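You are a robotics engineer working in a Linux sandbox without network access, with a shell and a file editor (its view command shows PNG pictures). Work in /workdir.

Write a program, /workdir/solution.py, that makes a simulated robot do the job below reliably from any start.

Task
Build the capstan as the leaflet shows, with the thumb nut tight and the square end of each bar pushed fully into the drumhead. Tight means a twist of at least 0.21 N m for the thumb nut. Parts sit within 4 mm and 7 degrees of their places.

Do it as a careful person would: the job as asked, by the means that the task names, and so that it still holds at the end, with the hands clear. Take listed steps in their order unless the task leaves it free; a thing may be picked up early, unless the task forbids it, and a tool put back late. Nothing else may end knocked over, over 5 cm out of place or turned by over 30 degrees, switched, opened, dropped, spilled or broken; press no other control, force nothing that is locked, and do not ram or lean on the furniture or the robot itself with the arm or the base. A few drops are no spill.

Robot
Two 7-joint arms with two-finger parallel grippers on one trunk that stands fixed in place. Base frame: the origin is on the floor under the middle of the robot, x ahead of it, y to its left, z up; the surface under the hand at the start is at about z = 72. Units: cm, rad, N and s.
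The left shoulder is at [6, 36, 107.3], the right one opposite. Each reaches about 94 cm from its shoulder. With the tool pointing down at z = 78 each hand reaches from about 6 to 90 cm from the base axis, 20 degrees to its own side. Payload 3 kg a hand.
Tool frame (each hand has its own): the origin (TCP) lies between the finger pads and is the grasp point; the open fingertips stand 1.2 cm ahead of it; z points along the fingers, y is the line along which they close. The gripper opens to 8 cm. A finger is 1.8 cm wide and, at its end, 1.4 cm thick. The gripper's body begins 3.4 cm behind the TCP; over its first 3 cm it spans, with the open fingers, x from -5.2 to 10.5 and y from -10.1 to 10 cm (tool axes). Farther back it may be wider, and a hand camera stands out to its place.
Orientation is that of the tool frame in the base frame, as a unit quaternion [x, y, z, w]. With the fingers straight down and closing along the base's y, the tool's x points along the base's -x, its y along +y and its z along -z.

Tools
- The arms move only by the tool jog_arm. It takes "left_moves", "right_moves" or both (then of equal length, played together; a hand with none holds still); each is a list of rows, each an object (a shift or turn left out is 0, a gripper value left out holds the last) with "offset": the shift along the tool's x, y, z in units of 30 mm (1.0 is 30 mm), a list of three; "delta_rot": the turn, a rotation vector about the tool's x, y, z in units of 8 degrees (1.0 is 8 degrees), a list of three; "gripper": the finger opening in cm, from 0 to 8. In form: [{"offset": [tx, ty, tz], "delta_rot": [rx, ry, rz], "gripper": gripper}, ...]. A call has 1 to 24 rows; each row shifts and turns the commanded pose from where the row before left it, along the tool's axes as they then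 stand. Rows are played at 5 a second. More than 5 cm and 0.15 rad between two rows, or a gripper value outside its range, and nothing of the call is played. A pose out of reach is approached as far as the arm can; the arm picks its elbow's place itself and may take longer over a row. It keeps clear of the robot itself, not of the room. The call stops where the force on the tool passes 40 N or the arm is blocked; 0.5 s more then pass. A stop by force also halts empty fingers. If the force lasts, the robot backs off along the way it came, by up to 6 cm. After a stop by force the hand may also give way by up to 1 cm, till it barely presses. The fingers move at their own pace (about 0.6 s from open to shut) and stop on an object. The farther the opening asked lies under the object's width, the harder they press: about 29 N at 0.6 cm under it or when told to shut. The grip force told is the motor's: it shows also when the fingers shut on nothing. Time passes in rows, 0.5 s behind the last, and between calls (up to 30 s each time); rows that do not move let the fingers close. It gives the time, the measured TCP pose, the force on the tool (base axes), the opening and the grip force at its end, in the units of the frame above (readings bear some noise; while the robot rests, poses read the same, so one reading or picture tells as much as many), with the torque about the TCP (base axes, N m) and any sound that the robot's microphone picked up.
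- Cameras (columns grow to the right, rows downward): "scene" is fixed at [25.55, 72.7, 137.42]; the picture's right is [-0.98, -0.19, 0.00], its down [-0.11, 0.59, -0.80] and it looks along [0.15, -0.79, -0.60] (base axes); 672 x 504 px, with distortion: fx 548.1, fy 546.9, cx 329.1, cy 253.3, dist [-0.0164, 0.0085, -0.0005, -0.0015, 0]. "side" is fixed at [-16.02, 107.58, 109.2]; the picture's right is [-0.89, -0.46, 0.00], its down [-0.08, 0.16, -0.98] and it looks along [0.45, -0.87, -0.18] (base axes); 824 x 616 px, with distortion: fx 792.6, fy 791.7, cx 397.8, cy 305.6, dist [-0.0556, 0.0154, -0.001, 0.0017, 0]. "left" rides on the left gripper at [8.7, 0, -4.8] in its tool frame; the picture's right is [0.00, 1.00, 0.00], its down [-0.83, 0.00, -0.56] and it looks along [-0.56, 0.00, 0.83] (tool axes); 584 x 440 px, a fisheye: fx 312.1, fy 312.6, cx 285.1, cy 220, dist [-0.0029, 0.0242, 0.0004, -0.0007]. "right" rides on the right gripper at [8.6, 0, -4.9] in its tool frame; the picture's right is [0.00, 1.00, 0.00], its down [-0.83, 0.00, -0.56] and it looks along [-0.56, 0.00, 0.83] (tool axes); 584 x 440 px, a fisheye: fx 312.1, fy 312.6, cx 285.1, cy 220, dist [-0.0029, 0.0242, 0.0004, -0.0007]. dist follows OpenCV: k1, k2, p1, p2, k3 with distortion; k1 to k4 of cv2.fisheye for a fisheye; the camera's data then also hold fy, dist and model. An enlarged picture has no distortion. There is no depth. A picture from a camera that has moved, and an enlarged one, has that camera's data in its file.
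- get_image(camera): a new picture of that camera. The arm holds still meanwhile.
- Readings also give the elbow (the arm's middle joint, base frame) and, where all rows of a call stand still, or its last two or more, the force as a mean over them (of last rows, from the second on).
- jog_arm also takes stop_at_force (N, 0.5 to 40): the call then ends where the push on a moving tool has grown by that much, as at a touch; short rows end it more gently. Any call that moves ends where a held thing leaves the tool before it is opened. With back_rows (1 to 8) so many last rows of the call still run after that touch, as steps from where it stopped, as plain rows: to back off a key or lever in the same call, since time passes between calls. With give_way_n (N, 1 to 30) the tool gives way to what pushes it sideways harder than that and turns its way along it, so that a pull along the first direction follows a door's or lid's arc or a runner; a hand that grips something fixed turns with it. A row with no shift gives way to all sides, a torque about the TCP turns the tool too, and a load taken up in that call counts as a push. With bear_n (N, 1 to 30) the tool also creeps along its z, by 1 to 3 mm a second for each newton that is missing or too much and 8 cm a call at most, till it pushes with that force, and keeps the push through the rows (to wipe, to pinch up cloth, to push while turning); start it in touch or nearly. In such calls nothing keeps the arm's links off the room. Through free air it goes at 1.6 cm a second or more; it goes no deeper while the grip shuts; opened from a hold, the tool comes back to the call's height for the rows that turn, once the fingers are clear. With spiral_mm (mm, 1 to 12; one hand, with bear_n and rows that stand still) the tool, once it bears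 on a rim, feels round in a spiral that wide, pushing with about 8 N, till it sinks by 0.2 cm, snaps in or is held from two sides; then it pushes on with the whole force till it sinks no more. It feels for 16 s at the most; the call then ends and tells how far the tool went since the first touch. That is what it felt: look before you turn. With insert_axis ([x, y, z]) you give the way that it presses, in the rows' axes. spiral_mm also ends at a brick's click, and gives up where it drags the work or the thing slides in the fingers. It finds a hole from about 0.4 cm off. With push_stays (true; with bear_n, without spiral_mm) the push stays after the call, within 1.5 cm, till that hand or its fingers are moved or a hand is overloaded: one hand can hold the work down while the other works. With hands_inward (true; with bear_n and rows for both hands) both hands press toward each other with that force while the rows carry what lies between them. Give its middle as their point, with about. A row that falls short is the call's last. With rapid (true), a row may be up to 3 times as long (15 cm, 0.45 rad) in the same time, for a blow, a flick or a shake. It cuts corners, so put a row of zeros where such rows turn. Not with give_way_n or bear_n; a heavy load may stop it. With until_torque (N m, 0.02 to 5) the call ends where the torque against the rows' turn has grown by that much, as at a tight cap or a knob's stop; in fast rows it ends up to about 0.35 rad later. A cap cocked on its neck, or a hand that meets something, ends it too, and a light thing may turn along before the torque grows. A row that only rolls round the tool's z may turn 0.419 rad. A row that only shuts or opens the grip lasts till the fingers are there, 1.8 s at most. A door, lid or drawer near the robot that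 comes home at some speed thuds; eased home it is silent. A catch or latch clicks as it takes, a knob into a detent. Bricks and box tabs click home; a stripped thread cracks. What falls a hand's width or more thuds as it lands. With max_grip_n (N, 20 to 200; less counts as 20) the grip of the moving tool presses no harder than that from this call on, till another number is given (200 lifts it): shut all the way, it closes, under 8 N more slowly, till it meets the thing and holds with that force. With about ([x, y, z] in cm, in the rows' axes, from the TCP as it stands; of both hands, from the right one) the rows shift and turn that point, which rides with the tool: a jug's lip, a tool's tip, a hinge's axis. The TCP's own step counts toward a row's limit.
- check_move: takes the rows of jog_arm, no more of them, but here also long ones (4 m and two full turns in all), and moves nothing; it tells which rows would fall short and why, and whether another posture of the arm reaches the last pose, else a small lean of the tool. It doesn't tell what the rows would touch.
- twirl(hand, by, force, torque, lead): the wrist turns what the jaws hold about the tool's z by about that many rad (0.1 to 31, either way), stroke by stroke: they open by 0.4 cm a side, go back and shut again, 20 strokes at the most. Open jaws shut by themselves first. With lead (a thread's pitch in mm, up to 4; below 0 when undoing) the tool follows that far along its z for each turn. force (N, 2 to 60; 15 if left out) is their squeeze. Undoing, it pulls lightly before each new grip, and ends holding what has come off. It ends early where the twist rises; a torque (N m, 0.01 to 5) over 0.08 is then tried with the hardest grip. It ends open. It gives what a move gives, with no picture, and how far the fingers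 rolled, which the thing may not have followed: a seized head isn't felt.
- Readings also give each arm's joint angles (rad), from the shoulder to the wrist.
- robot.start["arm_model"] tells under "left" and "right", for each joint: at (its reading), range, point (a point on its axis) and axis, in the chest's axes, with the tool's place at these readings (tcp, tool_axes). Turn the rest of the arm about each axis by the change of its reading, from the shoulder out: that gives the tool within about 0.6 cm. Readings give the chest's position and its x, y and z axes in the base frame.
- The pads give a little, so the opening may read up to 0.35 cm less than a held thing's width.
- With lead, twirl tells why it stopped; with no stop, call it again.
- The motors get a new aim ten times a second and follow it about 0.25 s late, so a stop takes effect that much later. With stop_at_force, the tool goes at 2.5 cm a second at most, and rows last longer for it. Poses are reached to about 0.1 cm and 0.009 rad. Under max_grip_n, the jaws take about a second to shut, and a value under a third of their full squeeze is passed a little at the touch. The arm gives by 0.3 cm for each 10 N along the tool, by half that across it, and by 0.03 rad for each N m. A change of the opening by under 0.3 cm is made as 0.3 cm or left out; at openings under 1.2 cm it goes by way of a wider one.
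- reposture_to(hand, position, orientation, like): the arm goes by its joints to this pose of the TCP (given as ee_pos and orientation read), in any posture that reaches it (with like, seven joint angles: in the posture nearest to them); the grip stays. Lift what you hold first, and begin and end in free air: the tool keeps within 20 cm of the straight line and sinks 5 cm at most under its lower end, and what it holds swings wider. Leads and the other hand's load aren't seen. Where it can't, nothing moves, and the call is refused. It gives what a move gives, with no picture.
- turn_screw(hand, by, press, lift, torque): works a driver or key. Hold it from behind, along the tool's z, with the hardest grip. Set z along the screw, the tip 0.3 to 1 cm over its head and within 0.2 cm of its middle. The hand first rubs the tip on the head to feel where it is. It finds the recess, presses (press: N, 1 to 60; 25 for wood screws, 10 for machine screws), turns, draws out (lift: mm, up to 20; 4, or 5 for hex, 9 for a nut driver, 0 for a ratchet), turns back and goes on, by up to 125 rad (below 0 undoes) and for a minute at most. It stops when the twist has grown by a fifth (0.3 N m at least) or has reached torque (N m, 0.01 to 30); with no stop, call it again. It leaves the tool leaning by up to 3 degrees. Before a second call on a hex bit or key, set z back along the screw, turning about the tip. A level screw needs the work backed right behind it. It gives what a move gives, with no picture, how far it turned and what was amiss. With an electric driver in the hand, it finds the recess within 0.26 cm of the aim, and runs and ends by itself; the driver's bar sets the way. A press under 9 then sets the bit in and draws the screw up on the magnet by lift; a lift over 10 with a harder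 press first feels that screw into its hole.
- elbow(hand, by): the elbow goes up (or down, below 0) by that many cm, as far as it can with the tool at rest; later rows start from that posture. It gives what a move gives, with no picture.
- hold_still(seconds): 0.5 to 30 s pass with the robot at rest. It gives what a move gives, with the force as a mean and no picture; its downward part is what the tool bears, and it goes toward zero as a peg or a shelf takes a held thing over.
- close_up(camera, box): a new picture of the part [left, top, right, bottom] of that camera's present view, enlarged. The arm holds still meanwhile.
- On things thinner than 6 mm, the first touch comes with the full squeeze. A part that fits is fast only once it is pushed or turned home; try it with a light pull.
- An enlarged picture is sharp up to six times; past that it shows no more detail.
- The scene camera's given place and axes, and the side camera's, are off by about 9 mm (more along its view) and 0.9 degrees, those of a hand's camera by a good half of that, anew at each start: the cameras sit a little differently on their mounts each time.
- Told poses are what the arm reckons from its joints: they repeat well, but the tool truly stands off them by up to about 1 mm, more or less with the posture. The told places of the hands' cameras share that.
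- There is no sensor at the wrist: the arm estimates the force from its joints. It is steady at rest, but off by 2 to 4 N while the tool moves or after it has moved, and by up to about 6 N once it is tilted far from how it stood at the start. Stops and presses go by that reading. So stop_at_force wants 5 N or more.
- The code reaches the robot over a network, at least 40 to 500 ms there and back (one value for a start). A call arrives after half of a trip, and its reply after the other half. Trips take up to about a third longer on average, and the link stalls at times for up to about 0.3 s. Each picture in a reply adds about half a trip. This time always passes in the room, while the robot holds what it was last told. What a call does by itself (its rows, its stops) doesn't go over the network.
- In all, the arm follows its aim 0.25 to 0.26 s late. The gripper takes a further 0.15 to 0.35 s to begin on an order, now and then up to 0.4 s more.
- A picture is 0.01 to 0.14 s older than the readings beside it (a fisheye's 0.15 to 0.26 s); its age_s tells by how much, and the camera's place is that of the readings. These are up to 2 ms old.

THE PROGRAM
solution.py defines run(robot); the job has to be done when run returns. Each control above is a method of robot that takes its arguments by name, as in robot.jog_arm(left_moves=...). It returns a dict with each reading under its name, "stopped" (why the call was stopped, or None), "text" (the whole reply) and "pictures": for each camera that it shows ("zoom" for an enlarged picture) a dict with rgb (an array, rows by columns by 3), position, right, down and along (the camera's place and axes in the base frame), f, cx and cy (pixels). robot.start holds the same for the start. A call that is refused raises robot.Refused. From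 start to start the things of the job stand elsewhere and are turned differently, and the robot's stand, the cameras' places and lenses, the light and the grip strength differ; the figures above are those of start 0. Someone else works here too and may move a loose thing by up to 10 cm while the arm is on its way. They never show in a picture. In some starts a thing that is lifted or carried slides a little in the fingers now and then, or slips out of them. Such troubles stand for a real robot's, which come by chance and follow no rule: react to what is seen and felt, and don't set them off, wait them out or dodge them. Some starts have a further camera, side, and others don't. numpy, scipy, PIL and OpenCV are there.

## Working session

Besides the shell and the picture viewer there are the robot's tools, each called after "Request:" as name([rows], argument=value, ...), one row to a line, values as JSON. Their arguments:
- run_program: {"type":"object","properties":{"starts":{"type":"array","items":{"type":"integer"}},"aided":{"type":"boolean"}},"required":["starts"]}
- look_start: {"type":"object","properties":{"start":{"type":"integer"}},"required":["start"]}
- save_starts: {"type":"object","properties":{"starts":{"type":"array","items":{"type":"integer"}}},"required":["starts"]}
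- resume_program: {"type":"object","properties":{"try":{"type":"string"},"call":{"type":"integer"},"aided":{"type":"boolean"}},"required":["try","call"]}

Start 0 reads:
t: 0.0
left_ee_pos: [60.91, 23.43, 104.97]
left_orientation: [0.0, 1.0, 0.0, 0.0]
left_ft_force: [0.0, 0.0, 0.0]
left_moment: [0.0, 0.0, 0.0]
left_grip_width: 8.01
left_gripper_force: 0.1
left_joint angles: [0.129, 0.068, 0.098, 2.042, -0.007, 1.033, 0.23]
left_elbow: [16.09, 33.91, 138.3]
right_ee_pos: [51.76, -24.07, 107.69]
right_orientation: [0.0, 1.0, 0.0, 0.0]
right_ft_force: [0.0, 0.0, 0.0]
right_moment: [0.0, 0.0, 0.0]
right_grip_width: 8.01
right_gripper_force: 0.0
right_joint angles: [0.124, -0.229, 0.126, 2.309, 0.031, 1.061, 0.229]
right_elbow: [6.7, -34.91, 139.89]
chest position: [0.01, -0.01, 107.31]
chest axes: [[1.0, 0.0004, 0.0], [-0.0004, 1.0, 0.0], [0.0, 0.0, 1.0]]
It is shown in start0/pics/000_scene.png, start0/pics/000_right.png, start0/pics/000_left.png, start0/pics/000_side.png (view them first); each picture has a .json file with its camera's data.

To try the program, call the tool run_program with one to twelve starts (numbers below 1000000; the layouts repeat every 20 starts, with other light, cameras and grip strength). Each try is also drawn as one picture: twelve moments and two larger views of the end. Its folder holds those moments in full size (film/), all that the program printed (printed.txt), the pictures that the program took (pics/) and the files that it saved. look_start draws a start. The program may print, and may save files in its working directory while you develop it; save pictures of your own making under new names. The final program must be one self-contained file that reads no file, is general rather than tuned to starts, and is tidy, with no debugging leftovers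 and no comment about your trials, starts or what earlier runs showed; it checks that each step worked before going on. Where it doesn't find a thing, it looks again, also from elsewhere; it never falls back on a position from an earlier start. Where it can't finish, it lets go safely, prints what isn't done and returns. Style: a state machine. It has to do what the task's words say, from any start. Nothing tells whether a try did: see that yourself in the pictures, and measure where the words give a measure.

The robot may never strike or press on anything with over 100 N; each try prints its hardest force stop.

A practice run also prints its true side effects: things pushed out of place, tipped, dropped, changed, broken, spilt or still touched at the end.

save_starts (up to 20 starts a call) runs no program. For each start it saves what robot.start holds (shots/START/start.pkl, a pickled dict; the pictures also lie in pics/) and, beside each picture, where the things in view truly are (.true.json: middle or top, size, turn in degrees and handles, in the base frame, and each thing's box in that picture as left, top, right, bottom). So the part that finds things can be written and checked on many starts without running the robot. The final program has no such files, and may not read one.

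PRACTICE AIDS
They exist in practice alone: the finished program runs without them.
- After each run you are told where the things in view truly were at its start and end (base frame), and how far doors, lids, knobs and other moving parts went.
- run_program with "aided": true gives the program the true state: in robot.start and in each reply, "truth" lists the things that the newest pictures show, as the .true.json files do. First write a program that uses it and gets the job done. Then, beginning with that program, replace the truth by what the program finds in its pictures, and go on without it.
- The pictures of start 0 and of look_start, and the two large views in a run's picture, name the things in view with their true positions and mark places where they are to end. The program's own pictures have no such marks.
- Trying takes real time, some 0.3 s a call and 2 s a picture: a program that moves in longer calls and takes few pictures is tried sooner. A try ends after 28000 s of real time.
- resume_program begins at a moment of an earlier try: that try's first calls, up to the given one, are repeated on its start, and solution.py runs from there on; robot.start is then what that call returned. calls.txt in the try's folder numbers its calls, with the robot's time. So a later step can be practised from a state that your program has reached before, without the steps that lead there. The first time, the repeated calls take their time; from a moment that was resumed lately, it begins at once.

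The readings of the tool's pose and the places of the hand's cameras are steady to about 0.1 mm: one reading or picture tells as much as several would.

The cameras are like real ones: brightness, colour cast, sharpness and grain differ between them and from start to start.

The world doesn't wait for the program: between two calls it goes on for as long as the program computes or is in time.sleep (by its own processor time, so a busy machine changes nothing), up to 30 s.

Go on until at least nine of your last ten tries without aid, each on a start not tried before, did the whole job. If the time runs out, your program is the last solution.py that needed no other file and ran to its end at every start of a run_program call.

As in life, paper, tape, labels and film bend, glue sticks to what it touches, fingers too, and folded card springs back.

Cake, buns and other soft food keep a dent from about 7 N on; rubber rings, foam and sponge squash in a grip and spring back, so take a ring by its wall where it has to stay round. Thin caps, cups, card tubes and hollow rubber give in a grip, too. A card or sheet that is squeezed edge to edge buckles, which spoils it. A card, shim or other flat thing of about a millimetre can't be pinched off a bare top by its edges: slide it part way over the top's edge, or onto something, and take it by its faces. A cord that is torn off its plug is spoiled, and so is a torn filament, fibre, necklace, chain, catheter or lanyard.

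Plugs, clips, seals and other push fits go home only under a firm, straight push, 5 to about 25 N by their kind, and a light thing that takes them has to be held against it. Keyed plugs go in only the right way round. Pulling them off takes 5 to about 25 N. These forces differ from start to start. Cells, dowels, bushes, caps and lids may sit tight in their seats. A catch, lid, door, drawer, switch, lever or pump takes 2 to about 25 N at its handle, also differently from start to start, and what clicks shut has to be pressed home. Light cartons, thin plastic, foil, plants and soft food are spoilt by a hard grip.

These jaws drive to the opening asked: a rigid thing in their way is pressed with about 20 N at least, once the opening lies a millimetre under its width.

```bash
cd /workdir; ls -laR . | head -50; cat start0/pics/*.json; nproc; python3 -c "import cv2, scipy, numpy; print(cv2.__version__, scipy.__version__, numpy.__version__)"
```

```text
.:
total 16
drwxr-xr-x  4 agent agent 4096 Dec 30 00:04 .
drwxr-xr-x 22 root  root  4096 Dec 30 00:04 ..
drwxr-xr-x  2 agent agent 4096 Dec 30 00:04 pics
drwxr-xr-x  3 agent agent 4096 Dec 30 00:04 start0

./pics:
total 8
drwxr-xr-x 2 agent agent 4096 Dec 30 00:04 .
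drwxr-xr-x 4 agent agent 4096 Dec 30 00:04 ..

./start0:
total 12
drwxr-xr-x 3 agent agent 4096 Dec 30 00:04 .
drwxr-xr-x 4 agent agent 4096 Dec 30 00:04 ..
drwxr-xr-x 2 agent agent 4096 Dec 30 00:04 pics

./start0/pics:
total 1804
drwxr-xr-x 2 agent agent   4096 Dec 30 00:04 .
drwxr-xr-x 3 agent agent   4096 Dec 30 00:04 ..
-rw-r--r-- 1 agent agent    268 Jan  1  1970 000_left.json
-rw-r--r-- 1 agent agent 352348 Jan  1  1970 000_left.png
-rw-r--r-- 1 agent agent    270 Jan  1  1970 000_right.json
-rw-r--r-- 1 agent agent 316428 Jan  1  1970 000_right.png
-rw-r--r-- 1 agent agent    271 Jan  1  1970 000_scene.json
-rw-r--r-- 1 agent agent 524957 Jan  1  1970 000_scene.png
-rw-r--r-- 1 agent agent    276 Jan  1  1970 000_side.json
-rw-r--r-- 1 agent agent 614421 Jan  1  1970 000_side.png
{"position": [52.17, 23.6, 109.81], "right": [-0.0011, 1.0, 0.001], "down": [0.8273, 0.0004, 0.5617], "along": [0.5617, 0.0015, -0.8273], "f": 312.1, "cx": 285.1, "cy": 220.0, "fy": 312.6, "dist": [-0.0029, 0.0242, 0.0004, -0.0007], "model": "fisheye", "age_s": 0.208}{"position": [43.06, -24.02, 112.54], "right": [-0.0015, 1.0, 0.0005], "down": [0.8269, 0.001, 0.5624], "along": [0.5624, 0.0012, -0.8269], "f": 312.1, "cx": 285.1, "cy": 220.0, "fy": 312.6, "dist": [-0.0029, 0.0242, 0.0004, -0.0007], "model": "fisheye", "age_s": 0.223}{"position": [25.55, 72.7, 137.42], "right": [-0.9826, -0.1856, 0.0], "down": [-0.1106, 0.5857, -0.803], "along": [0.149, -0.789, -0.596], "f": 548.1, "cx": 329.1, "cy": 253.3, "fy": 546.9, "dist": [-0.0164, 0.0085, -0.0005, -0.0015, 0], "model": "radial", "age_s": 0.04}{"position": [-16.02, 107.58, 109.2], "right": [-0.8882, -0.4594, 0.0], "down": [-0.0825, 0.1595, -0.9837], "along": [0.4519, -0.8738, -0.1796], "f": 792.6, "cx": 397.8, "cy": 305.6, "fy": 791.7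, "dist": [-0.0556, 0.0154, -0.001, 0.0017, 0], "model": "radial", "age_s": 0.057}2
4.12.0 1.16.1 2.3.5
```

View /workdir/start0/pics/000_scene.png

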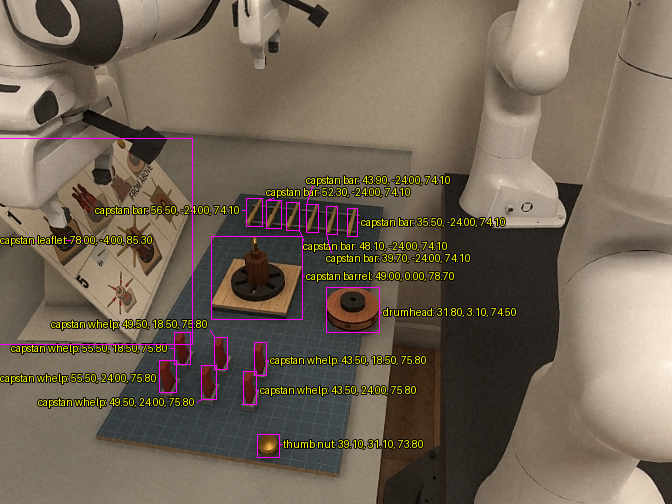

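View /workdir/start0/pics/000_right.png

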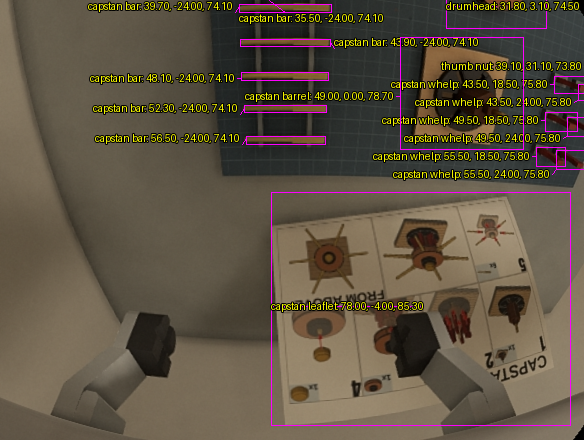

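View /workdir/start0/pics/000_left.png

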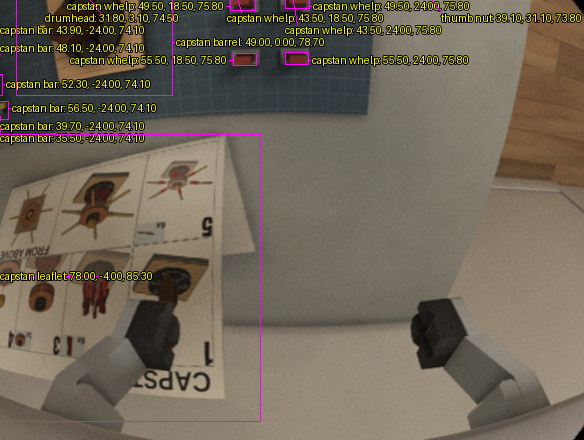

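View /workdir/start0/pics/000_side.png

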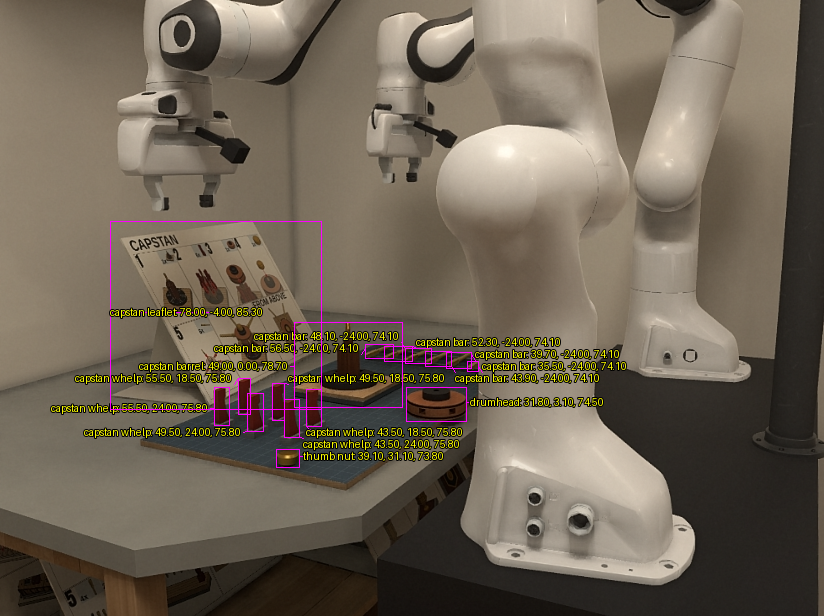

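Request:
save_starts(starts=[0,1,2,3,4,5,6,7,8,9,10,11,12,13,14,15,16,17,18,19])

```text
shots/0: start.pkl, pics/000_scene.true.json, pics/000_right.true.json, pics/000_left.true.json, pics/000_side.true.json
shots/1: start.pkl, pics/000_scene.true.json, pics/000_right.true.json, pics/000_left.true.json, pics/000_side.true.json
shots/2: start.pkl, pics/000_scene.true.json, pics/000_right.true.json, pics/000_left.true.json, pics/000_side.true.json
shots/3: start.pkl, pics/000_scene.true.json, pics/000_right.true.json, pics/000_left.true.json, pics/000_side.true.json
shots/4: start.pkl, pics/000_scene.true.json, pics/000_right.true.json, pics/000_left.true.json, pics/000_side.true.json
shots/5: start.pkl, pics/000_scene.true.json, pics/000_right.true.json, pics/000_left.true.json, pics/000_side.true.json
shots/6: start.pkl, pics/000_scene.true.json, pics/000_right.true.json, pics/000_left.true.json, pics/000_side.true.json
shots/7: start.pkl, pics/000_scene.true.json, pics/000_right.true.json, pics/000_left.true.json, pics/000_side.true.json
shots/8: start.pkl, pics/000_scene.true.json, pics/000_right.true.json, pics/000_left.true.json, pics/000_side.true.json
shots/9: start.pkl, pics/000_scene.true.json, pics/000_right.true.json, pics/000_left.true.json, pics/000_side.true.json
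shots/10: start.pkl, pics/000_scene.true.json, pics/000_right.true.json, pics/000_left.true.json, pics/000_side.true.json
shots/11: start.pkl, pics/000_scene.true.json, pics/000_right.true.json, pics/000_left.true.json, pics/000_side.true.json
shots/12: start.pkl, pics/000_scene.true.json, pics/000_right.true.json, pics/000_left.true.json, pics/000_side.true.json
shots/13: start.pkl, pics/000_scene.true.json, pics/000_right.true.json, pics/000_left.true.json, pics/000_side.true.json
shots/14: start.pkl, pics/000_scene.true.json, pics/000_right.true.json, pics/000_left.true.json, pics/000_side.true.json
shots/15: start.pkl, pics/000_scene.true.json, pics/000_right.true.json, pics/000_left.true.json, pics/000_side.true.json
shots/16: start.pkl, pics/000_scene.true.json, pics/000_right.true.json, pics/000_left.true.json, pics/000_side.true.json
shots/17: start.pkl, pics/000_scene.true.json, pics/000_right.true.json, pics/000_left.true.json, pics/000_side.true.json
shots/18: start.pkl, pics/000_scene.true.json, pics/000_right.true.json, pics/000_left.true.json, pics/000_side.true.json
shots/19: start.pkl, pics/000_scene.true.json, pics/000_right.true.json, pics/000_left.true.json, pics/000_side.true.json
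```

```bash
cd /workdir; ls shots/0 shots/0/pics; cat shots/0/pics/000_scene.true.json; echo; python3 -c "
import pickle
d=pickle.load(open('shots/0/start.pkl','rb'))
for k,v in d.items():
    if k!='pictures': print(k, repr(v))
for k,v in d['pictures'].items(): print(k,{a:(b if a!='rgb' else b.shape) for a,b in v.items()})
"
```

```text
shots/0:
pics
start.pkl

shots/0/pics:
000_left.json
000_left.png
000_left.true.json
000_right.json
000_right.png
000_right.true.json
000_scene.json
000_scene.png
000_scene.true.json
000_side.json
000_side.png
000_side.true.json
{"time_s": 0.0, "things": [{"name": "capstan whelp", "centre": [55.5, 18.5, 75.8], "size": [2.2, 0.8, 5.8], "yaw": -90.0, "tilt": 0, "foot_top_z": [72.9, 78.7], "box": [174, 332, 190, 364]}, {"name": "capstan whelp", "centre": [55.5, 24.0, 75.8], "size": [2.2, 0.8, 5.8], "yaw": -90.0, "tilt": 0, "foot_top_z": [72.9, 78.7], "box": [159, 360, 176, 392]}, {"name": "capstan whelp", "centre": [49.5, 18.5, 75.8], "size": [2.2, 0.8, 5.8], "yaw": -90.0, "tilt": 0, "foot_top_z": [72.9, 78.7], "box": [214, 337, 227, 369]}, {"name": "capstan whelp", "centre": [49.5, 24.0, 75.8], "size": [2.2, 0.8, 5.8], "yaw": -90.0, "tilt": 0, "foot_top_z": [72.9, 78.7], "box": [201, 365, 216, 399]}, {"name": "capstan whelp", "centre": [43.5, 18.5, 75.8], "size": [2.2, 0.8, 5.8], "yaw": -90.0, "tilt": 0, "foot_top_z": [72.9, 78.7], "box": [254, 342, 266, 375]}, {"name": "capstan whelp", "centre": [43.5, 24.0, 75.8], "size": [2.2, 0.8, 5.8], "yaw": -90.0, "tilt": 0, "foot_top_z": [72.9, 78.7], "box": [243, 371, 256, 404]}, {"name": "drumhead", "centre": [31.8, 3.1, 74.5], "size": [8.8, 8.8, 3.3], "yaw": 87.0, "tilt": 0, "foot_top_z": [72.9, 76.2], "box": [326, 287, 379, 332]}, {"name": "capstan bar", "centre": [56.5, -24.0, 74.1], "size":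 [10.4, 0.8, 0.8], "yaw": -90.0, "tilt": 0, "foot_top_z": [73.7, 74.5], "box": [246, 198, 262, 226]}, {"name": "capstan bar", "centre": [52.3, -24.0, 74.1], "size": [10.4, 0.8, 0.8], "yaw": -90.0, "tilt": 0, "foot_top_z": [73.7, 74.5], "box": [266, 200, 281, 228]}, {"name": "capstan bar", "centre": [48.1, -24.0, 74.1], "size": [10.4, 0.8, 0.8], "yaw": -90.0, "tilt": 0, "foot_top_z": [73.7, 74.5], "box": [286, 202, 299, 230]}, {"name": "capstan bar", "centre": [43.9, -24.0, 74.1], "size": [10.4, 0.8, 0.8], "yaw": -90.0, "tilt": 0, "foot_top_z": [73.7, 74.5], "box": [306, 204, 318, 232]}, {"name": "capstan bar", "centre": [39.7, -24.0, 74.1], "size": [10.4, 0.8, 0.8], "yaw": -90.0, "tilt": 0, "foot_top_z": [73.7, 74.5], "box": [326, 206, 337, 234]}, {"name": "capstan bar", "centre": [35.5, -24.0, 74.1], "size": [10.4, 0.8, 0.8], "yaw": -90.0, "tilt": 0, "foot_top_z": [73.7, 74.5], "box": [347, 208, 357, 236]}, {"name": "thumb nut", "centre": [39.1, 31.1, 73.8], "size": [2.8, 2.8, 1.8], "yaw": -21.0, "tilt": 0, "foot_top_z": [72.9, 74.7], "box": [257, 434, 279, 457]}, {"name": "capstan barrel", "centre": [49.0, 0.0, 78.7], "size": [13.0, 13.0, 11.7], "yaw": -90.0, "tilt": 0, "foot_top_z": [72.9, 84.6], "box": [211, 236, 302, 319]}, {"name": "capstan leaflet", "centre": [78.0, -4.0, 85.3], "size": [42.0, 19.3, 26.5], "yaw": -81.0, "tilt": 0, "foot_top_z": [72.0, 98.5], "box": [-18, 138, 192, 344]}]}
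stopped None
text 't: 0.0\nleft_ee_pos: [60.91, 23.43, 104.97]\nleft_orientation: [0.0, 1.0, 0.0, 0.0]\nleft_ft_force: [0.0, 0.0, 0.0]\nleft_moment: [0.0, 0.0, 0.0]\nleft_grip_width: 8.01\nleft_gripper_force: 0.1\nleft_joint angles: [0.129, 0.068, 0.098, 2.042, -0.007, 1.033, 0.23]\nleft_elbow: [16.09, 33.91, 138.3]\nright_ee_pos: [51.76, -24.07, 107.69]\nright_orientation: [0.0, 1.0, 0.0, 0.0]\nright_ft_force: [0.0, 0.0, 0.0]\nright_moment: [0.0, 0.0, 0.0]\nright_grip_width: 8.01\nright_gripper_force: 0.0\nright_joint angles: [0.124, -0.229, 0.126, 2.309, 0.031, 1.061, 0.229]\nright_elbow: [6.7, -34.91, 139.89]\nchest position: [0.01, -0.01, 107.31]\nchest axes: [[1.0, 0.0004, 0.0], [-0.0004, 1.0, 0.0], [0.0, 0.0, 1.0]]'
t 0.0
left_ee_pos [60.91, 23.43, 104.97]
left_orientation [0.0, 1.0, 0.0, 0.0]
left_ft_force [0.0, 0.0, 0.0]
left_moment [0.0, 0.0, 0.0]
left_grip_width 8.01
left_gripper_force 0.1
left_joint angles [0.129, 0.068, 0.098, 2.042, -0.007, 1.033, 0.23]
left_elbow [16.09, 33.91, 138.3]
right_ee_pos [51.76, -24.07, 107.69]
right_orientation [0.0, 1.0, 0.0, 0.0]
right_ft_force [0.0, 0.0, 0.0]
right_moment [0.0, 0.0, 0.0]
right_grip_width 8.01
right_gripper_force 0.0
right_joint angles [0.124, -0.229, 0.126, 2.309, 0.031, 1.061, 0.229]
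right_elbow [6.7, -34.91, 139.89]
chest position [0.01, -0.01, 107.31]
chest axes [[1.0, 0.0004, 0.0], [-0.0004, 1.0, 0.0], [0.0, 0.0, 1.0]]
arm_model {'left': {'at': [0.13003, 0.06754, 0.09721, 2.04151, -0.00785, 1.03358, 0.23108], 'range': [[-2.86234, 2.86234], [-1.72788, 1.72788], [-2.86234, 2.86234], [0.10472, 3.03687], [-2.86234, 2.86234], [-0.57596, 3.12414], [-3.64774, 2.07694]], 'point': [[6.0, 36.0, 0.0], [6.0, 36.0, 0.0], [8.12, 35.72, 31.53], [16.14, 33.87, 30.97], [52.37, 25.42, 18.38], [52.37, 25.42, 18.38], [60.92, 23.4, 7.67]], 'axis': [[0.0, 0.0, -1.0], [0.1296, 0.9916, 0.0], [-0.067, 0.0088, -0.9977], [0.225, 0.9743, -0.0066], [-0.8359, 0.1965, 0.5124], [0.2289, 0.9735, 0.0001], [0.0007, -0.0003, 1.0]], 'slides': [False, False, False, False, False, False, False], 'tcp': [60.92, 23.41, -2.33], 'tool_axes': [[-1.0, -0.0001, 0.0007], [-0.0001, 1.0, 0.0003], [-0.0007, 0.0003, -1.0]]}, 'right': {'at': [0.12339, -0.22864, 0.12514, 2.3082, 0.03211, 1.06046, 0.22934], 'range': [[-2.86234, 2.86234], [-1.72788, 1.72788], [-2.86234, 2.86234], [0.10472, 3.03687], [-2.86234, 2.86234], [-0.57596, 3.12414], [-3.64774, 2.07694]], 'point': [[6.0, -36.0, 0.0], [6.0, -36.0, 0.0], [-1.11, -36.88, 30.78], [6.68, -34.88, 32.63], [43.17, -26.08, 21.07], [43.17, -26.08, 21.07], [51.74, -24.08, 10.37]], 'axis': [[0.0, 0.0, 1.0], [-0.1231, 0.9924, 0.0], [-0.2249, -0.0279, 0.974], [-0.2427, 0.9697, -0.0283], [0.8497, 0.1985, -0.4884], [-0.2276, 0.9738, -0.0002], [0.0001, -0.0002, -1.0]], 'slides': [False, False, False, False, False, False, False], 'tcp': [51.74, -24.08, 0.37], 'tool_axes': [[-1.0, -0.0003, -0.0001], [-0.0003, 1.0, -0.0002], [0.0001, -0.0002, -1.0]]}}
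scene {'position': array([ 25.55,  72.7 , 137.42]), 'right': array([-0.9826, -0.1856,  0.    ]), 'down': array([-0.1106,  0.5857, -0.803 ]), 'along': array([ 0.149, -0.789, -0.596]), 'f': 548.1, 'cx': 329.1, 'cy': 253.3, 'fy': 546.9, 'dist': array([-0.0164,  0.0085, -0.0005, -0.0015,  0.    ]), 'model': 'radial', 'age_s': 0.04, 'rgb': (504, 672, 3)}
right {'position': array([ 43.06, -24.02, 112.54]), 'right': array([-1.5e-03,  1.0e+00,  5.0e-04]), 'down': array([0.8269, 0.001 , 0.5624]), 'along': array([ 0.5624,  0.0012, -0.8269]), 'f': 312.1, 'cx': 285.1, 'cy': 220.0, 'fy': 312.6, 'dist': array([-0.0029,  0.0242,  0.0004, -0.0007]), 'model': 'fisheye', 'age_s': 0.223, 'rgb': (440, 584, 3)}
left {'position': array([ 52.17,  23.6 , 109.81]), 'right': array([-0.0011,  1.    ,  0.001 ]), 'down': array([8.273e-01, 4.000e-04, 5.617e-01]), 'along': array([ 0.5617,  0.0015, -0.8273]), 'f': 312.1, 'cx': 285.1, 'cy': 220.0, 'fy': 312.6, 'dist': array([-0.0029,  0.0242,  0.0004, -0.0007]), 'model': 'fisheye', 'age_s': 0.208, 'rgb': (440, 584, 3)}
side {'position': array([-16.02, 107.58, 109.2 ]), 'right': array([-0.8882, -0.4594,  0.    ]), 'down': array([-0.0825,  0.1595, -0.9837]), 'along': array([ 0.4519, -0.8738, -0.1796]), 'f': 792.6, 'cx': 397.8, 'cy': 305.6, 'fy': 791.7, 'dist': array([-0.0556,  0.0154, -0.001 ,  0.0017,  0.    ]), 'model': 'radial', 'age_s': 0.057, 'rgb': (616, 824, 3)}
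```

```bash
cd /workdir; python3 -c "
import pickle,json,glob
for s in range(20):
    d=pickle.load(open(f'shots/{s}/start.pkl','rb'))
    th={}
    for c in ['scene','side','left','right']:
        for t in json.load(open(f'shots/{s}/pics/000_{c}.true.json'))['things']:
            th[(t['name'],tuple(t['centre']))]=t
    print('==',s,d['left_ee_pos'],d['right_ee_pos'],d['chest position'],d['pictures']['scene']['position'],d['pictures']['scene']['along'], list(d['pictures']))
    names=sorted(set(k[0] for k in th))
    for n in names:
        ts=[t for k,t in th.items() if k[0]==n]
        print('  ',n,ts[0]['size'],ts[0]['foot_top_z'],[(t['centre'][0],t['centre'][1],t['yaw']) for t in ts])
"
python3 -c "
import cv2,numpy as np,pickle
ims=[pickle.load(open(f'shots/{s}/start.pkl','rb'))['pictures']['scene']['rgb'][:,:,::-1] for s in range(20)]
print([i.shape for i in ims])
ims=[cv2.resize(i,(504,378)) for i in ims]
cv2.imwrite('m_scene.png',np.vstack([np.hstack(ims[i*4:i*4+4]) for i in range(5)]))
"
```

```text
== 0 [60.91, 23.43, 104.97] [51.76, -24.07, 107.69] [0.01, -0.01, 107.31] [ 25.55  72.7  137.42] [ 0.149 -0.789 -0.596] ['scene', 'right', 'left', 'side']
   capstan bar [10.4, 0.8, 0.8] [73.7, 74.5] [(56.5, -24.0, -90.0), (52.3, -24.0, -90.0), (48.1, -24.0, -90.0), (43.9, -24.0, -90.0), (39.7, -24.0, -90.0), (35.5, -24.0, -90.0)]
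   capstan barrel [13.0, 13.0, 11.7] [72.9, 84.6] [(49.0, 0.0, -90.0)]
   capstan leaflet [42.0, 19.3, 26.5] [72.0, 98.5] [(78.0, -4.0, -81.0)]
   capstan whelp [2.2, 0.8, 5.8] [72.9, 78.7] [(55.5, 18.5, -90.0), (55.5, 24.0, -90.0), (49.5, 18.5, -90.0), (49.5, 24.0, -90.0), (43.5, 18.5, -90.0), (43.5, 24.0, -90.0)]
   drumhead [8.8, 8.8, 3.3] [72.9, 76.2] [(31.8, 3.1, 87.0)]
   thumb nut [2.8, 2.8, 1.8] [72.9, 74.7] [(39.1, 31.1, -21.0)]
== 1 [54.84, 36.37, 107.94] [65.84, -22.33, 103.02] [-0.01, 0.01, 107.29] [ 93.49 101.82 209.43] [-0.2651 -0.5913 -0.7616] ['scene', 'right', 'left', 'side']
   capstan bar [10.4, 0.8, 0.8] [73.7, 74.5] [(66.5, -19.0, -90.0), (62.3, -19.0, -90.0), (58.1, -19.0, -90.0), (53.9, -19.0, -90.0), (49.7, -19.0, -90.0), (45.5, -19.0, -90.0)]
   capstan barrel [13.0, 13.0, 11.7] [72.9, 84.6] [(59.0, 5.0, -90.0)]
   capstan leaflet [42.0, 19.3, 26.5] [72.0, 98.5] [(86.5, 3.1, -87.0)]
   capstan whelp [2.2, 0.8, 5.8] [72.9, 78.7] [(65.5, 23.5, -90.0), (65.5, 29.0, -90.0), (59.5, 23.5, -90.0), (59.5, 29.0, -90.0), (53.5, 23.5, -90.0), (53.5, 29.0, -90.0)]
   drumhead [8.8, 8.8, 3.3] [72.9, 76.2] [(43.9, 13.9, 53.0)]
   thumb nut [2.8, 2.8, 1.8] [72.9, 74.7] [(53.3, 15.0, -27.0)]
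== 2 [57.38, 23.65, 101.43] [51.09, -23.03, 107.35] [0.0, 0.01, 107.3] [ 91.32 -49.7  146.  ] [-0.3445  0.5779 -0.7398] ['scene', 'right', 'left', 'side']
   capstan bar [10.4, 0.8, 0.8] [73.7, 74.5] [(71.5, -24.0, -90.0), (67.3, -24.0, -90.0), (63.1, -24.0, -90.0), (58.9, -24.0, -90.0), (54.7, -24.0, -90.0), (50.5, -24.0, -90.0)]
   capstan barrel [13.0, 13.0, 11.7] [72.9, 84.6] [(64.0, 0.0, -90.0)]
   capstan board [66.0, 33.0, 1.9] [72.0, 73.9] [(61.0, 0.0, -90.0)]
   capstan whelp [2.2, 0.8, 5.8] [72.9, 78.7] [(70.5, 18.5, -90.0), (70.5, 24.0, -90.0), (64.5, 18.5, -90.0), (64.5, 24.0, -90.0), (58.5, 18.5, -90.0), (58.5, 24.0, -90.0)]
   drumhead [8.8, 8.8, 3.3] [72.9, 76.2] [(51.0, 22.5, -90.0)]
   thumb nut [2.8, 2.8, 1.8] [72.0, 73.8] [(62.5, 37.7, 112.0)]
== 3 [47.57, 33.32, 108.64] [55.4, -11.18, 100.78] [-0.0, -0.0, 107.32] [ 85.68  50.73 144.79] [-0.46   -0.5227 -0.7177] ['scene', 'right', 'left', 'side']
   capstan bar [10.4, 0.8, 0.8] [73.7, 74.5] [(61.5, -19.0, -90.0), (57.3, -19.0, -90.0), (53.1, -19.0, -90.0), (48.9, -19.0, -90.0), (44.7, -19.0, -90.0), (40.5, -19.0, -90.0)]
   capstan barrel [13.0, 13.0, 11.7] [72.9, 84.6] [(54.0, 5.0, -90.0)]
   capstan board [66.0, 33.0, 1.9] [72.0, 73.9] [(51.0, 5.0, -90.0)]
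   capstan whelp [2.2, 0.8, 5.8] [72.9, 78.7] [(60.5, 23.5, -90.0), (60.5, 29.0, -90.0), (54.5, 23.5, -90.0), (54.5, 29.0, -90.0), (48.5, 23.5, -90.0), (48.5, 29.0, -90.0)]
   drumhead [8.8, 8.8, 3.3] [72.9, 76.2] [(35.8, 27.2, 41.0)]
   thumb nut [2.8, 2.8, 1.8] [72.9, 74.7] [(42.7, 17.5, 128.0)]
== 4 [58.19, 20.32, 101.33] [57.29, -27.83, 105.45] [-0.01, -0.01, 107.3] [ -3.27  88.36 159.03] [ 0.4088 -0.6966 -0.5896] ['scene', 'right', 'left', 'side']
   capstan bar [10.4, 0.8, 0.8] [73.7, 74.5] [(56.5, -24.0, -90.0), (52.3, -24.0, -90.0), (48.1, -24.0, -90.0), (43.9, -24.0, -90.0), (39.7, -24.0, -90.0), (35.5, -24.0, -90.0)]
   capstan barrel [13.0, 13.0, 11.7] [72.9, 84.6] [(49.0, 0.0, -90.0)]
   capstan leaflet [42.0, 19.3, 26.5] [72.0, 98.5] [(75.6, -8.2, -90.0)]
   capstan whelp [2.2, 0.8, 5.8] [72.9, 78.7] [(55.5, 18.5, -90.0), (55.5, 24.0, -90.0), (49.5, 18.5, -90.0), (49.5, 24.0, -90.0), (43.5, 18.5, -90.0), (43.5, 24.0, -90.0)]
   drumhead [8.8, 8.8, 3.3] [71.8, 77.1] [(28.9, 3.1, -72.0)]
   thumb nut [2.8, 2.8, 1.8] [72.9, 74.7] [(42.4, 10.5, 167.0)]
== 5 [50.84, 37.49, 104.07] [52.33, -8.67, 101.04] [-0.01, 0.0, 107.29] [ 71.98  62.79 147.72] [-0.2562 -0.5981 -0.7593] ['scene', 'right', 'left', 'side']
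   capstan bar [10.4, 0.8, 0.8] [73.7, 74.5] [(66.5, -14.0, -90.0), (62.3, -14.0, -90.0), (58.1, -14.0, -90.0), (53.9, -14.0, -90.0), (49.7, -14.0, -90.0), (45.5, -14.0, -90.0)]
   capstan barrel [13.0, 13.0, 11.7] [72.9, 84.6] [(59.0, 10.0, -90.0)]
   capstan board [66.0, 33.0, 1.9] [72.0, 73.9] [(56.0, 10.0, -90.0)]
   capstan whelp [2.2, 0.8, 5.8] [72.9, 78.7] [(65.5, 28.5, -90.0), (65.5, 34.0, -90.0), (59.5, 28.5, -90.0), (59.5, 34.0, -90.0), (53.5, 28.5, -90.0), (53.5, 34.0, -90.0)]
   drumhead [8.8, 8.8, 3.3] [72.9, 76.2] [(46.4, 11.0, -86.0)]
   thumb nut [2.8, 2.8, 1.8] [71.4, 75.0] [(38.3, 21.8, -85.0)]
== 6 [57.61, 36.81, 103.23] [54.63, -10.63, 97.88] [-0.01, 0.0, 107.3] [ 10.34  59.35 136.08] [ 0.5072 -0.5913 -0.627 ] ['scene', 'right', 'left', 'side']
   capstan bar [10.4, 0.8, 0.8] [73.7, 74.5] [(71.5, -19.0, -90.0), (67.3, -19.0, -90.0), (63.1, -19.0, -90.0), (58.9, -19.0, -90.0), (54.7, -19.0, -90.0), (50.5, -19.0, -90.0)]
   capstan barrel [13.0, 13.0, 11.7] [72.9, 84.6] [(64.0, 5.0, -90.0)]
   capstan board [66.0, 33.0, 1.9] [72.0, 73.9] [(61.0, 5.0, -90.0)]
   capstan whelp [2.2, 0.8, 5.8] [72.9, 78.7] [(70.5, 23.5, -90.0), (70.5, 29.0, -90.0), (64.5, 23.5, -90.0), (64.5, 29.0, -90.0), (58.5, 23.5, -90.0), (58.5, 29.0, -90.0)]
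   drumhead [8.8, 8.8, 3.3] [72.9, 76.2] [(49.7, 18.2, 158.0)]
   thumb nut [2.8, 2.8, 1.8] [72.0, 73.8] [(43.0, 33.5, 50.0)]
== 7 [52.69, 32.0, 104.08] [51.3, -12.95, 104.55] [-0.01, -0.02, 107.31] [ 92.81  61.06 141.78] [-0.5055 -0.5476 -0.6668] ['scene', 'right', 'left', 'side']
   capstan bar [10.4, 0.8, 0.8] [73.7, 74.5] [(66.5, -19.0, -90.0), (62.3, -19.0, -90.0), (58.1, -19.0, -90.0), (53.9, -19.0, -90.0), (49.7, -19.0, -90.0), (45.5, -19.0, -90.0)]
   capstan barrel [13.0, 13.0, 11.7] [72.9, 84.6] [(59.0, 5.0, -90.0)]
   capstan board [66.0, 33.0, 1.9] [72.0, 73.9] [(56.0, 5.0, -90.0)]
   capstan whelp [2.2, 0.8, 5.8] [72.9, 78.7] [(65.5, 23.5, -90.0), (65.5, 29.0, -90.0), (59.5, 23.5, -90.0), (59.5, 29.0, -90.0), (53.5, 23.5, -90.0), (53.5, 29.0, -90.0)]
   drumhead [8.8, 8.8, 3.3] [72.9, 76.2] [(42.5, 29.4, 58.0)]
   thumb nut [2.8, 2.8, 1.8] [72.0, 73.8] [(37.8, 13.7, -90.0)]
== 8 [48.95, 36.2, 105.87] [59.18, -13.99, 104.65] [0.0, -0.0, 107.3] [  0.58  71.83 134.21] [ 0.4568 -0.6847 -0.5679] ['scene', 'right', 'left', 'side']
   capstan bar [10.4, 0.8, 0.8] [73.7, 74.5] [(56.5, -19.0, -90.0), (52.3, -19.0, -90.0), (48.1, -19.0, -90.0), (43.9, -19.0, -90.0), (39.7, -19.0, -90.0), (35.5, -19.0, -90.0)]
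   capstan barrel [13.0, 13.0, 11.7] [72.9, 84.6] [(49.0, 5.0, -90.0)]
   capstan leaflet [42.0, 19.3, 26.5] [72.0, 98.5] [(77.1, 0.9, -96.0)]
   capstan whelp [2.2, 0.8, 5.8] [72.9, 78.7] [(55.5, 23.5, -90.0), (55.5, 29.0, -90.0), (49.5, 23.5, -90.0), (49.5, 29.0, -90.0), (43.5, 23.5, -90.0), (43.5, 29.0, -90.0)]
   drumhead [8.8, 8.8, 3.3] [72.9, 76.2] [(32.6, 33.3, -6.0)]
   thumb nut [2.8, 2.8, 1.8] [72.9, 74.7] [(43.0, 34.0, -90.0)]
== 9 [63.07, 15.84, 102.3] [59.76, -36.27, 104.91] [0.0, -0.01, 107.32] [ 28.43  55.26 134.9 ] [ 0.2313 -0.7907 -0.5669] ['scene', 'right', 'left', 'side']
   capstan bar [10.4, 0.8, 0.8] [73.7, 74.5] [(66.5, -34.0, -90.0), (62.3, -34.0, -90.0), (58.1, -34.0, -90.0), (53.9, -34.0, -90.0), (49.7, -34.0, -90.0), (45.5, -34.0, -90.0)]
   capstan barrel [13.0, 13.0, 11.7] [72.9, 84.6] [(59.0, -10.0, -90.0)]
   capstan leaflet [42.0, 19.3, 26.5] [72.0, 98.5] [(85.4, -17.6, -90.0)]
   capstan whelp [2.2, 0.8, 5.8] [72.9, 78.7] [(65.5, 8.5, -90.0), (65.5, 14.0, -90.0), (59.5, 8.5, -90.0), (59.5, 14.0, -90.0), (53.5, 8.5, -90.0), (53.5, 14.0, -90.0)]
   drumhead [8.8, 8.8, 3.3] [72.9, 76.2] [(44.1, -18.8, 97.0)]
   thumb nut [2.8, 2.8, 1.8] [71.4, 75.0] [(38.3, -1.6, 122.0)]
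== 10 [62.71, 29.03, 106.17] [55.49, -24.73, 106.7] [-0.01, 0.02, 107.3] [ 34.03 103.75 157.58] [ 0.0981 -0.8198 -0.5641] ['scene', 'right', 'left', 'side']
   capstan bar [10.4, 0.8, 0.8] [73.7, 74.5] [(61.5, -24.0, -90.0), (57.3, -24.0, -90.0), (53.1, -24.0, -90.0), (48.9, -24.0, -90.0), (44.7, -24.0, -90.0), (40.5, -24.0, -90.0)]
   capstan barrel [13.0, 13.0, 11.7] [72.9, 84.6] [(54.0, 0.0, -90.0)]
   capstan leaflet [42.0, 19.3, 26.5] [72.0, 98.5] [(83.2, 10.9, -99.0)]
   capstan whelp [2.2, 0.8, 5.8] [72.9, 78.7] [(60.5, 18.5, -90.0), (60.5, 24.0, -90.0), (54.5, 18.5, -90.0), (54.5, 24.0, -90.0), (48.5, 18.5, -90.0), (48.5, 24.0, -90.0)]
   drumhead [8.8, 8.8, 3.3] [72.9, 76.2] [(36.9, 15.7, 151.0)]
   thumb nut [2.8, 2.8, 1.8] [72.9, 74.7] [(46.2, 9.5, 166.0)]
== 11 [55.8, 19.56, 102.4] [59.67, -31.75, 107.47] [0.0, -0.01, 107.29] [  4.39  60.22 135.57] [ 0.4801 -0.6726 -0.5631] ['scene', 'right', 'left', 'side']
   capstan bar [10.4, 0.8, 0.8] [73.7, 74.5] [(56.5, -29.0, -90.0), (52.3, -29.0, -90.0), (48.1, -29.0, -90.0), (43.9, -29.0, -90.0), (39.7, -29.0, -90.0), (35.5, -29.0, -90.0)]
   capstan barrel [13.0, 13.0, 11.7] [72.9, 84.6] [(49.0, -5.0, -90.0)]
   capstan leaflet [42.0, 19.3, 26.5] [72.0, 98.5] [(78.1, -12.3, -101.0)]
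   capstan whelp [2.2, 0.8, 5.8] [72.9, 78.7] [(55.5, 13.5, -90.0), (55.5, 19.0, -90.0), (49.5, 13.5, -90.0), (49.5, 19.0, -90.0), (43.5, 13.5, -90.0), (43.5, 19.0, -90.0)]
   drumhead [8.8, 8.8, 3.3] [72.9, 76.2] [(32.3, 17.6, -107.0)]
   thumb nut [2.8, 2.8, 1.8] [72.9, 74.7] [(38.4, 1.8, 137.0)]
== 12 [57.89, 31.77, 104.48] [61.95, -18.27, 99.58] [0.0, 0.01, 107.32] [  6.93  55.21 137.66] [ 0.525  -0.604  -0.5996] ['scene', 'right', 'left', 'side']
   capstan bar [10.4, 0.8, 0.8] [73.7, 74.5] [(66.5, -24.0, -90.0), (62.3, -24.0, -90.0), (58.1, -24.0, -90.0), (53.9, -24.0, -90.0), (49.7, -24.0, -90.0), (45.5, -24.0, -90.0)]
   capstan barrel [13.0, 13.0, 11.7] [72.9, 84.6] [(59.0, 0.0, -90.0)]
   capstan board [66.0, 33.0, 1.9] [72.0, 73.9] [(56.0, 0.0, -90.0)]
   capstan whelp [2.2, 0.8, 5.8] [72.9, 78.7] [(65.5, 18.5, -90.0), (65.5, 24.0, -90.0), (59.5, 18.5, -90.0), (59.5, 24.0, -90.0), (53.5, 18.5, -90.0), (53.5, 24.0, -90.0)]
   drumhead [8.8, 8.8, 3.3] [72.9, 76.2] [(45.4, 17.0, 31.0)]
   thumb nut [2.8, 2.8, 1.8] [72.9, 74.7] [(44.1, -0.9, -33.0)]
== 13 [49.77, 33.55, 106.02] [62.63, -17.27, 99.2] [-0.02, 0.01, 107.31] [ 76.67  50.65 159.07] [-0.2501 -0.4563 -0.854 ] ['scene', 'right', 'left', 'side']
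   capstan bar [10.4, 0.8, 0.8] [73.7, 74.5] [(76.5, -19.0, -90.0), (72.3, -19.0, -90.0), (68.1, -19.0, -90.0), (63.9, -19.0, -90.0), (59.7, -19.0, -90.0), (55.5, -19.0, -90.0)]
   capstan barrel [13.0, 13.0, 11.7] [72.9, 84.6] [(69.0, 5.0, -90.0)]
   capstan board [66.0, 33.0, 1.9] [72.0, 73.9] [(66.0, 5.0, -90.0)]
   capstan whelp [2.2, 0.8, 5.8] [72.9, 78.7] [(75.5, 23.5, -90.0), (75.5, 29.0, -90.0), (69.5, 23.5, -90.0), (69.5, 29.0, -90.0), (63.5, 23.5, -90.0), (63.5, 29.0, -90.0)]
   drumhead [8.8, 8.8, 3.3] [72.9, 76.2] [(53.8, 28.9, 140.0)]
   thumb nut [2.8, 2.8, 1.8] [72.9, 74.7] [(61.2, 15.9, 59.0)]
== 14 [64.71, 21.8, 99.38] [64.6, -21.35, 98.78] [0.0, -0.01, 107.3] [ 14.43  53.61 135.5 ] [ 0.4825 -0.6591 -0.5769] ['scene', 'right', 'left', 'side']
   capstan bar [10.4, 0.8, 0.8] [73.7, 74.5] [(71.5, -24.0, -90.0), (67.3, -24.0, -90.0), (63.1, -24.0, -90.0), (58.9, -24.0, -90.0), (54.7, -24.0, -90.0), (50.5, -24.0, -90.0)]
   capstan barrel [13.0, 13.0, 11.7] [72.9, 84.6] [(64.0, 0.0, -90.0)]
   capstan board [66.0, 33.0, 1.9] [72.0, 73.9] [(61.0, 0.0, -90.0)]
   capstan whelp [2.2, 0.8, 5.8] [72.9, 78.7] [(70.5, 18.5, -90.0), (70.5, 24.0, -90.0), (64.5, 18.5, -90.0), (64.5, 24.0, -90.0), (58.5, 18.5, -90.0), (58.5, 24.0, -90.0)]
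   drumhead [8.8, 8.8, 3.3] [72.9, 76.2] [(48.8, 4.7, 67.0)]
   thumb nut [2.8, 2.8, 1.8] [72.9, 74.7] [(55.6, 14.5, -89.0)]
== 15 [56.73, 20.83, 106.4] [50.96, -24.1, 104.09] [-0.0, 0.0, 107.31] [ 83.13 -46.38 157.22] [-0.2285  0.4918 -0.8402] ['scene', 'right', 'left', 'side']
   capstan bar [10.4, 0.8, 0.8] [73.7, 74.5] [(71.5, -29.0, -90.0), (67.3, -29.0, -90.0), (63.1, -29.0, -90.0), (58.9, -29.0, -90.0), (54.7, -29.0, -90.0), (50.5, -29.0, -90.0)]
   capstan barrel [13.0, 13.0, 11.7] [72.9, 84.6] [(64.0, -5.0, -90.0)]
   capstan board [66.0, 33.0, 1.9] [72.0, 73.9] [(61.0, -5.0, -90.0)]
   capstan whelp [2.2, 0.8, 5.8] [72.9, 78.7] [(70.5, 13.5, -90.0), (70.5, 19.0, -90.0), (64.5, 13.5, -90.0), (64.5, 19.0, -90.0), (58.5, 13.5, -90.0), (58.5, 19.0, -90.0)]
   drumhead [8.8, 8.8, 3.3] [72.9, 76.2] [(48.1, 8.6, -167.0)]
   thumb nut [2.8, 2.8, 1.8] [72.9, 74.7] [(53.2, 27.3, 121.0)]
== 16 [61.79, 25.51, 98.7] [50.12, -12.98, 99.45] [0.01, -0.02, 107.29] [-11.54  90.8  147.23] [ 0.5194 -0.6969 -0.4945] ['scene', 'right', 'left', 'side']
   capstan bar [10.4, 0.8, 0.8] [73.7, 74.5] [(61.5, -19.0, -90.0), (57.3, -19.0, -90.0), (53.1, -19.0, -90.0), (48.9, -19.0, -90.0), (44.7, -19.0, -90.0), (40.5, -19.0, -90.0)]
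   capstan barrel [13.0, 13.0, 11.7] [72.9, 84.6] [(54.0, 5.0, -90.0)]
   capstan board [66.0, 33.0, 1.9] [72.0, 73.9] [(51.0, 5.0, -90.0)]
   capstan whelp [2.2, 0.8, 5.8] [72.9, 78.7] [(60.5, 23.5, -90.0), (60.5, 29.0, -90.0), (54.5, 23.5, -90.0), (54.5, 29.0, -90.0), (48.5, 23.5, -90.0), (48.5, 29.0, -90.0)]
   drumhead [8.8, 8.8, 3.3] [72.9, 76.2] [(37.6, -0.1, 52.0)]
   thumb nut [2.8, 2.8, 1.8] [72.9, 74.7] [(42.9, 12.3, -65.0)]
== 17 [48.06, 28.32, 99.26] [56.7, -15.18, 105.51] [-0.01, 0.02, 107.3] [ 91.43 -27.87 149.39] [-0.4961  0.4062 -0.7674] ['scene', 'right', 'left', 'side']
   capstan bar [10.4, 0.8, 0.8] [73.7, 74.5] [(61.5, -19.0, -90.0), (57.3, -19.0, -90.0), (53.1, -19.0, -90.0), (48.9, -19.0, -90.0), (44.7, -19.0, -90.0), (40.5, -19.0, -90.0)]
   capstan barrel [13.0, 13.0, 11.7] [72.9, 84.6] [(54.0, 5.0, -90.0)]
   capstan board [66.0, 33.0, 1.9] [72.0, 73.9] [(51.0, 5.0, -90.0)]
   capstan whelp [2.2, 0.8, 5.8] [72.9, 78.7] [(60.5, 23.5, -90.0), (60.5, 29.0, -90.0), (54.5, 23.5, -90.0), (54.5, 29.0, -90.0), (48.5, 23.5, -90.0), (48.5, 29.0, -90.0)]
   drumhead [8.8, 8.8, 3.3] [72.9, 76.2] [(36.2, 20.2, -145.0)]
   thumb nut [2.8, 2.8, 1.8] [72.9, 74.7] [(43.2, 4.2, -149.0)]
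== 18 [54.79, 27.44, 108.54] [57.3, -15.07, 104.71] [0.0, -0.01, 107.32] [ 21.38  68.97 136.89] [ 0.3013 -0.7271 -0.6169] ['scene', 'right', 'left', 'side']
   capstan bar [10.4, 0.8, 0.8] [73.7, 74.5] [(61.5, -24.0, -90.0), (57.3, -24.0, -90.0), (53.1, -24.0, -90.0), (48.9, -24.0, -90.0), (44.7, -24.0, -90.0), (40.5, -24.0, -90.0)]
   capstan barrel [13.0, 13.0, 11.7] [72.9, 84.6] [(54.0, 0.0, -90.0)]
   capstan board [66.0, 33.0, 1.9] [72.0, 73.9] [(51.0, 0.0, -90.0)]
   capstan whelp [2.2, 0.8, 5.8] [72.9, 78.7] [(60.5, 18.5, -90.0), (60.5, 24.0, -90.0), (54.5, 18.5, -90.0), (54.5, 24.0, -90.0), (48.5, 18.5, -90.0), (48.5, 24.0, -90.0)]
   drumhead [8.8, 8.8, 3.3] [72.9, 76.2] [(39.4, 23.3, -80.0)]
   thumb nut [2.8, 2.8, 1.8] [72.9, 74.7] [(44.3, 32.1, -103.0)]
== 19 [53.95, 21.21, 101.01] [60.2, -30.42, 102.81] [0.02, 0.0, 107.29] [ 82.94  62.05 139.03] [-0.2565 -0.7253 -0.6389] ['scene', 'right', 'left', 'side']
   capstan bar [10.4, 0.8, 0.8] [73.7, 74.5] [(76.5, -24.0, -90.0), (72.3, -24.0, -90.0), (68.1, -24.0, -90.0), (63.9, -24.0, -90.0), (59.7, -24.0, -90.0), (55.5, -24.0, -90.0)]
   capstan barrel [13.0, 13.0, 11.7] [72.9, 84.6] [(69.0, 0.0, -90.0)]
   capstan board [66.0, 33.0, 1.9] [72.0, 73.9] [(66.0, 0.0, -90.0)]
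   capstan whelp [2.2, 0.8, 5.8] [72.9, 78.7] [(75.5, 18.5, -90.0), (75.5, 24.0, -90.0), (69.5, 18.5, -90.0), (69.5, 24.0, -90.0), (63.5, 18.5, -90.0), (63.5, 24.0, -90.0)]
   drumhead [8.8, 8.8, 3.3] [71.7, 77.1] [(48.5, -0.6, -150.0)]
   thumb nut [2.8, 2.8, 1.8] [72.0, 73.8] [(47.9, 21.9, 153.0)]
[(504, 672, 3), (504, 672, 3), (504, 672, 3), (504, 672, 3), (504, 672, 3), (504, 672, 3), (504, 672, 3), (504, 672, 3), (504, 672, 3), (504, 672, 3), (504, 672, 3), (504, 672, 3), (504, 672, 3), (504, 672, 3), (504, 672, 3), (504, 672, 3), (504, 672, 3), (504, 672, 3), (504, 672, 3), (504, 672, 3)]
```

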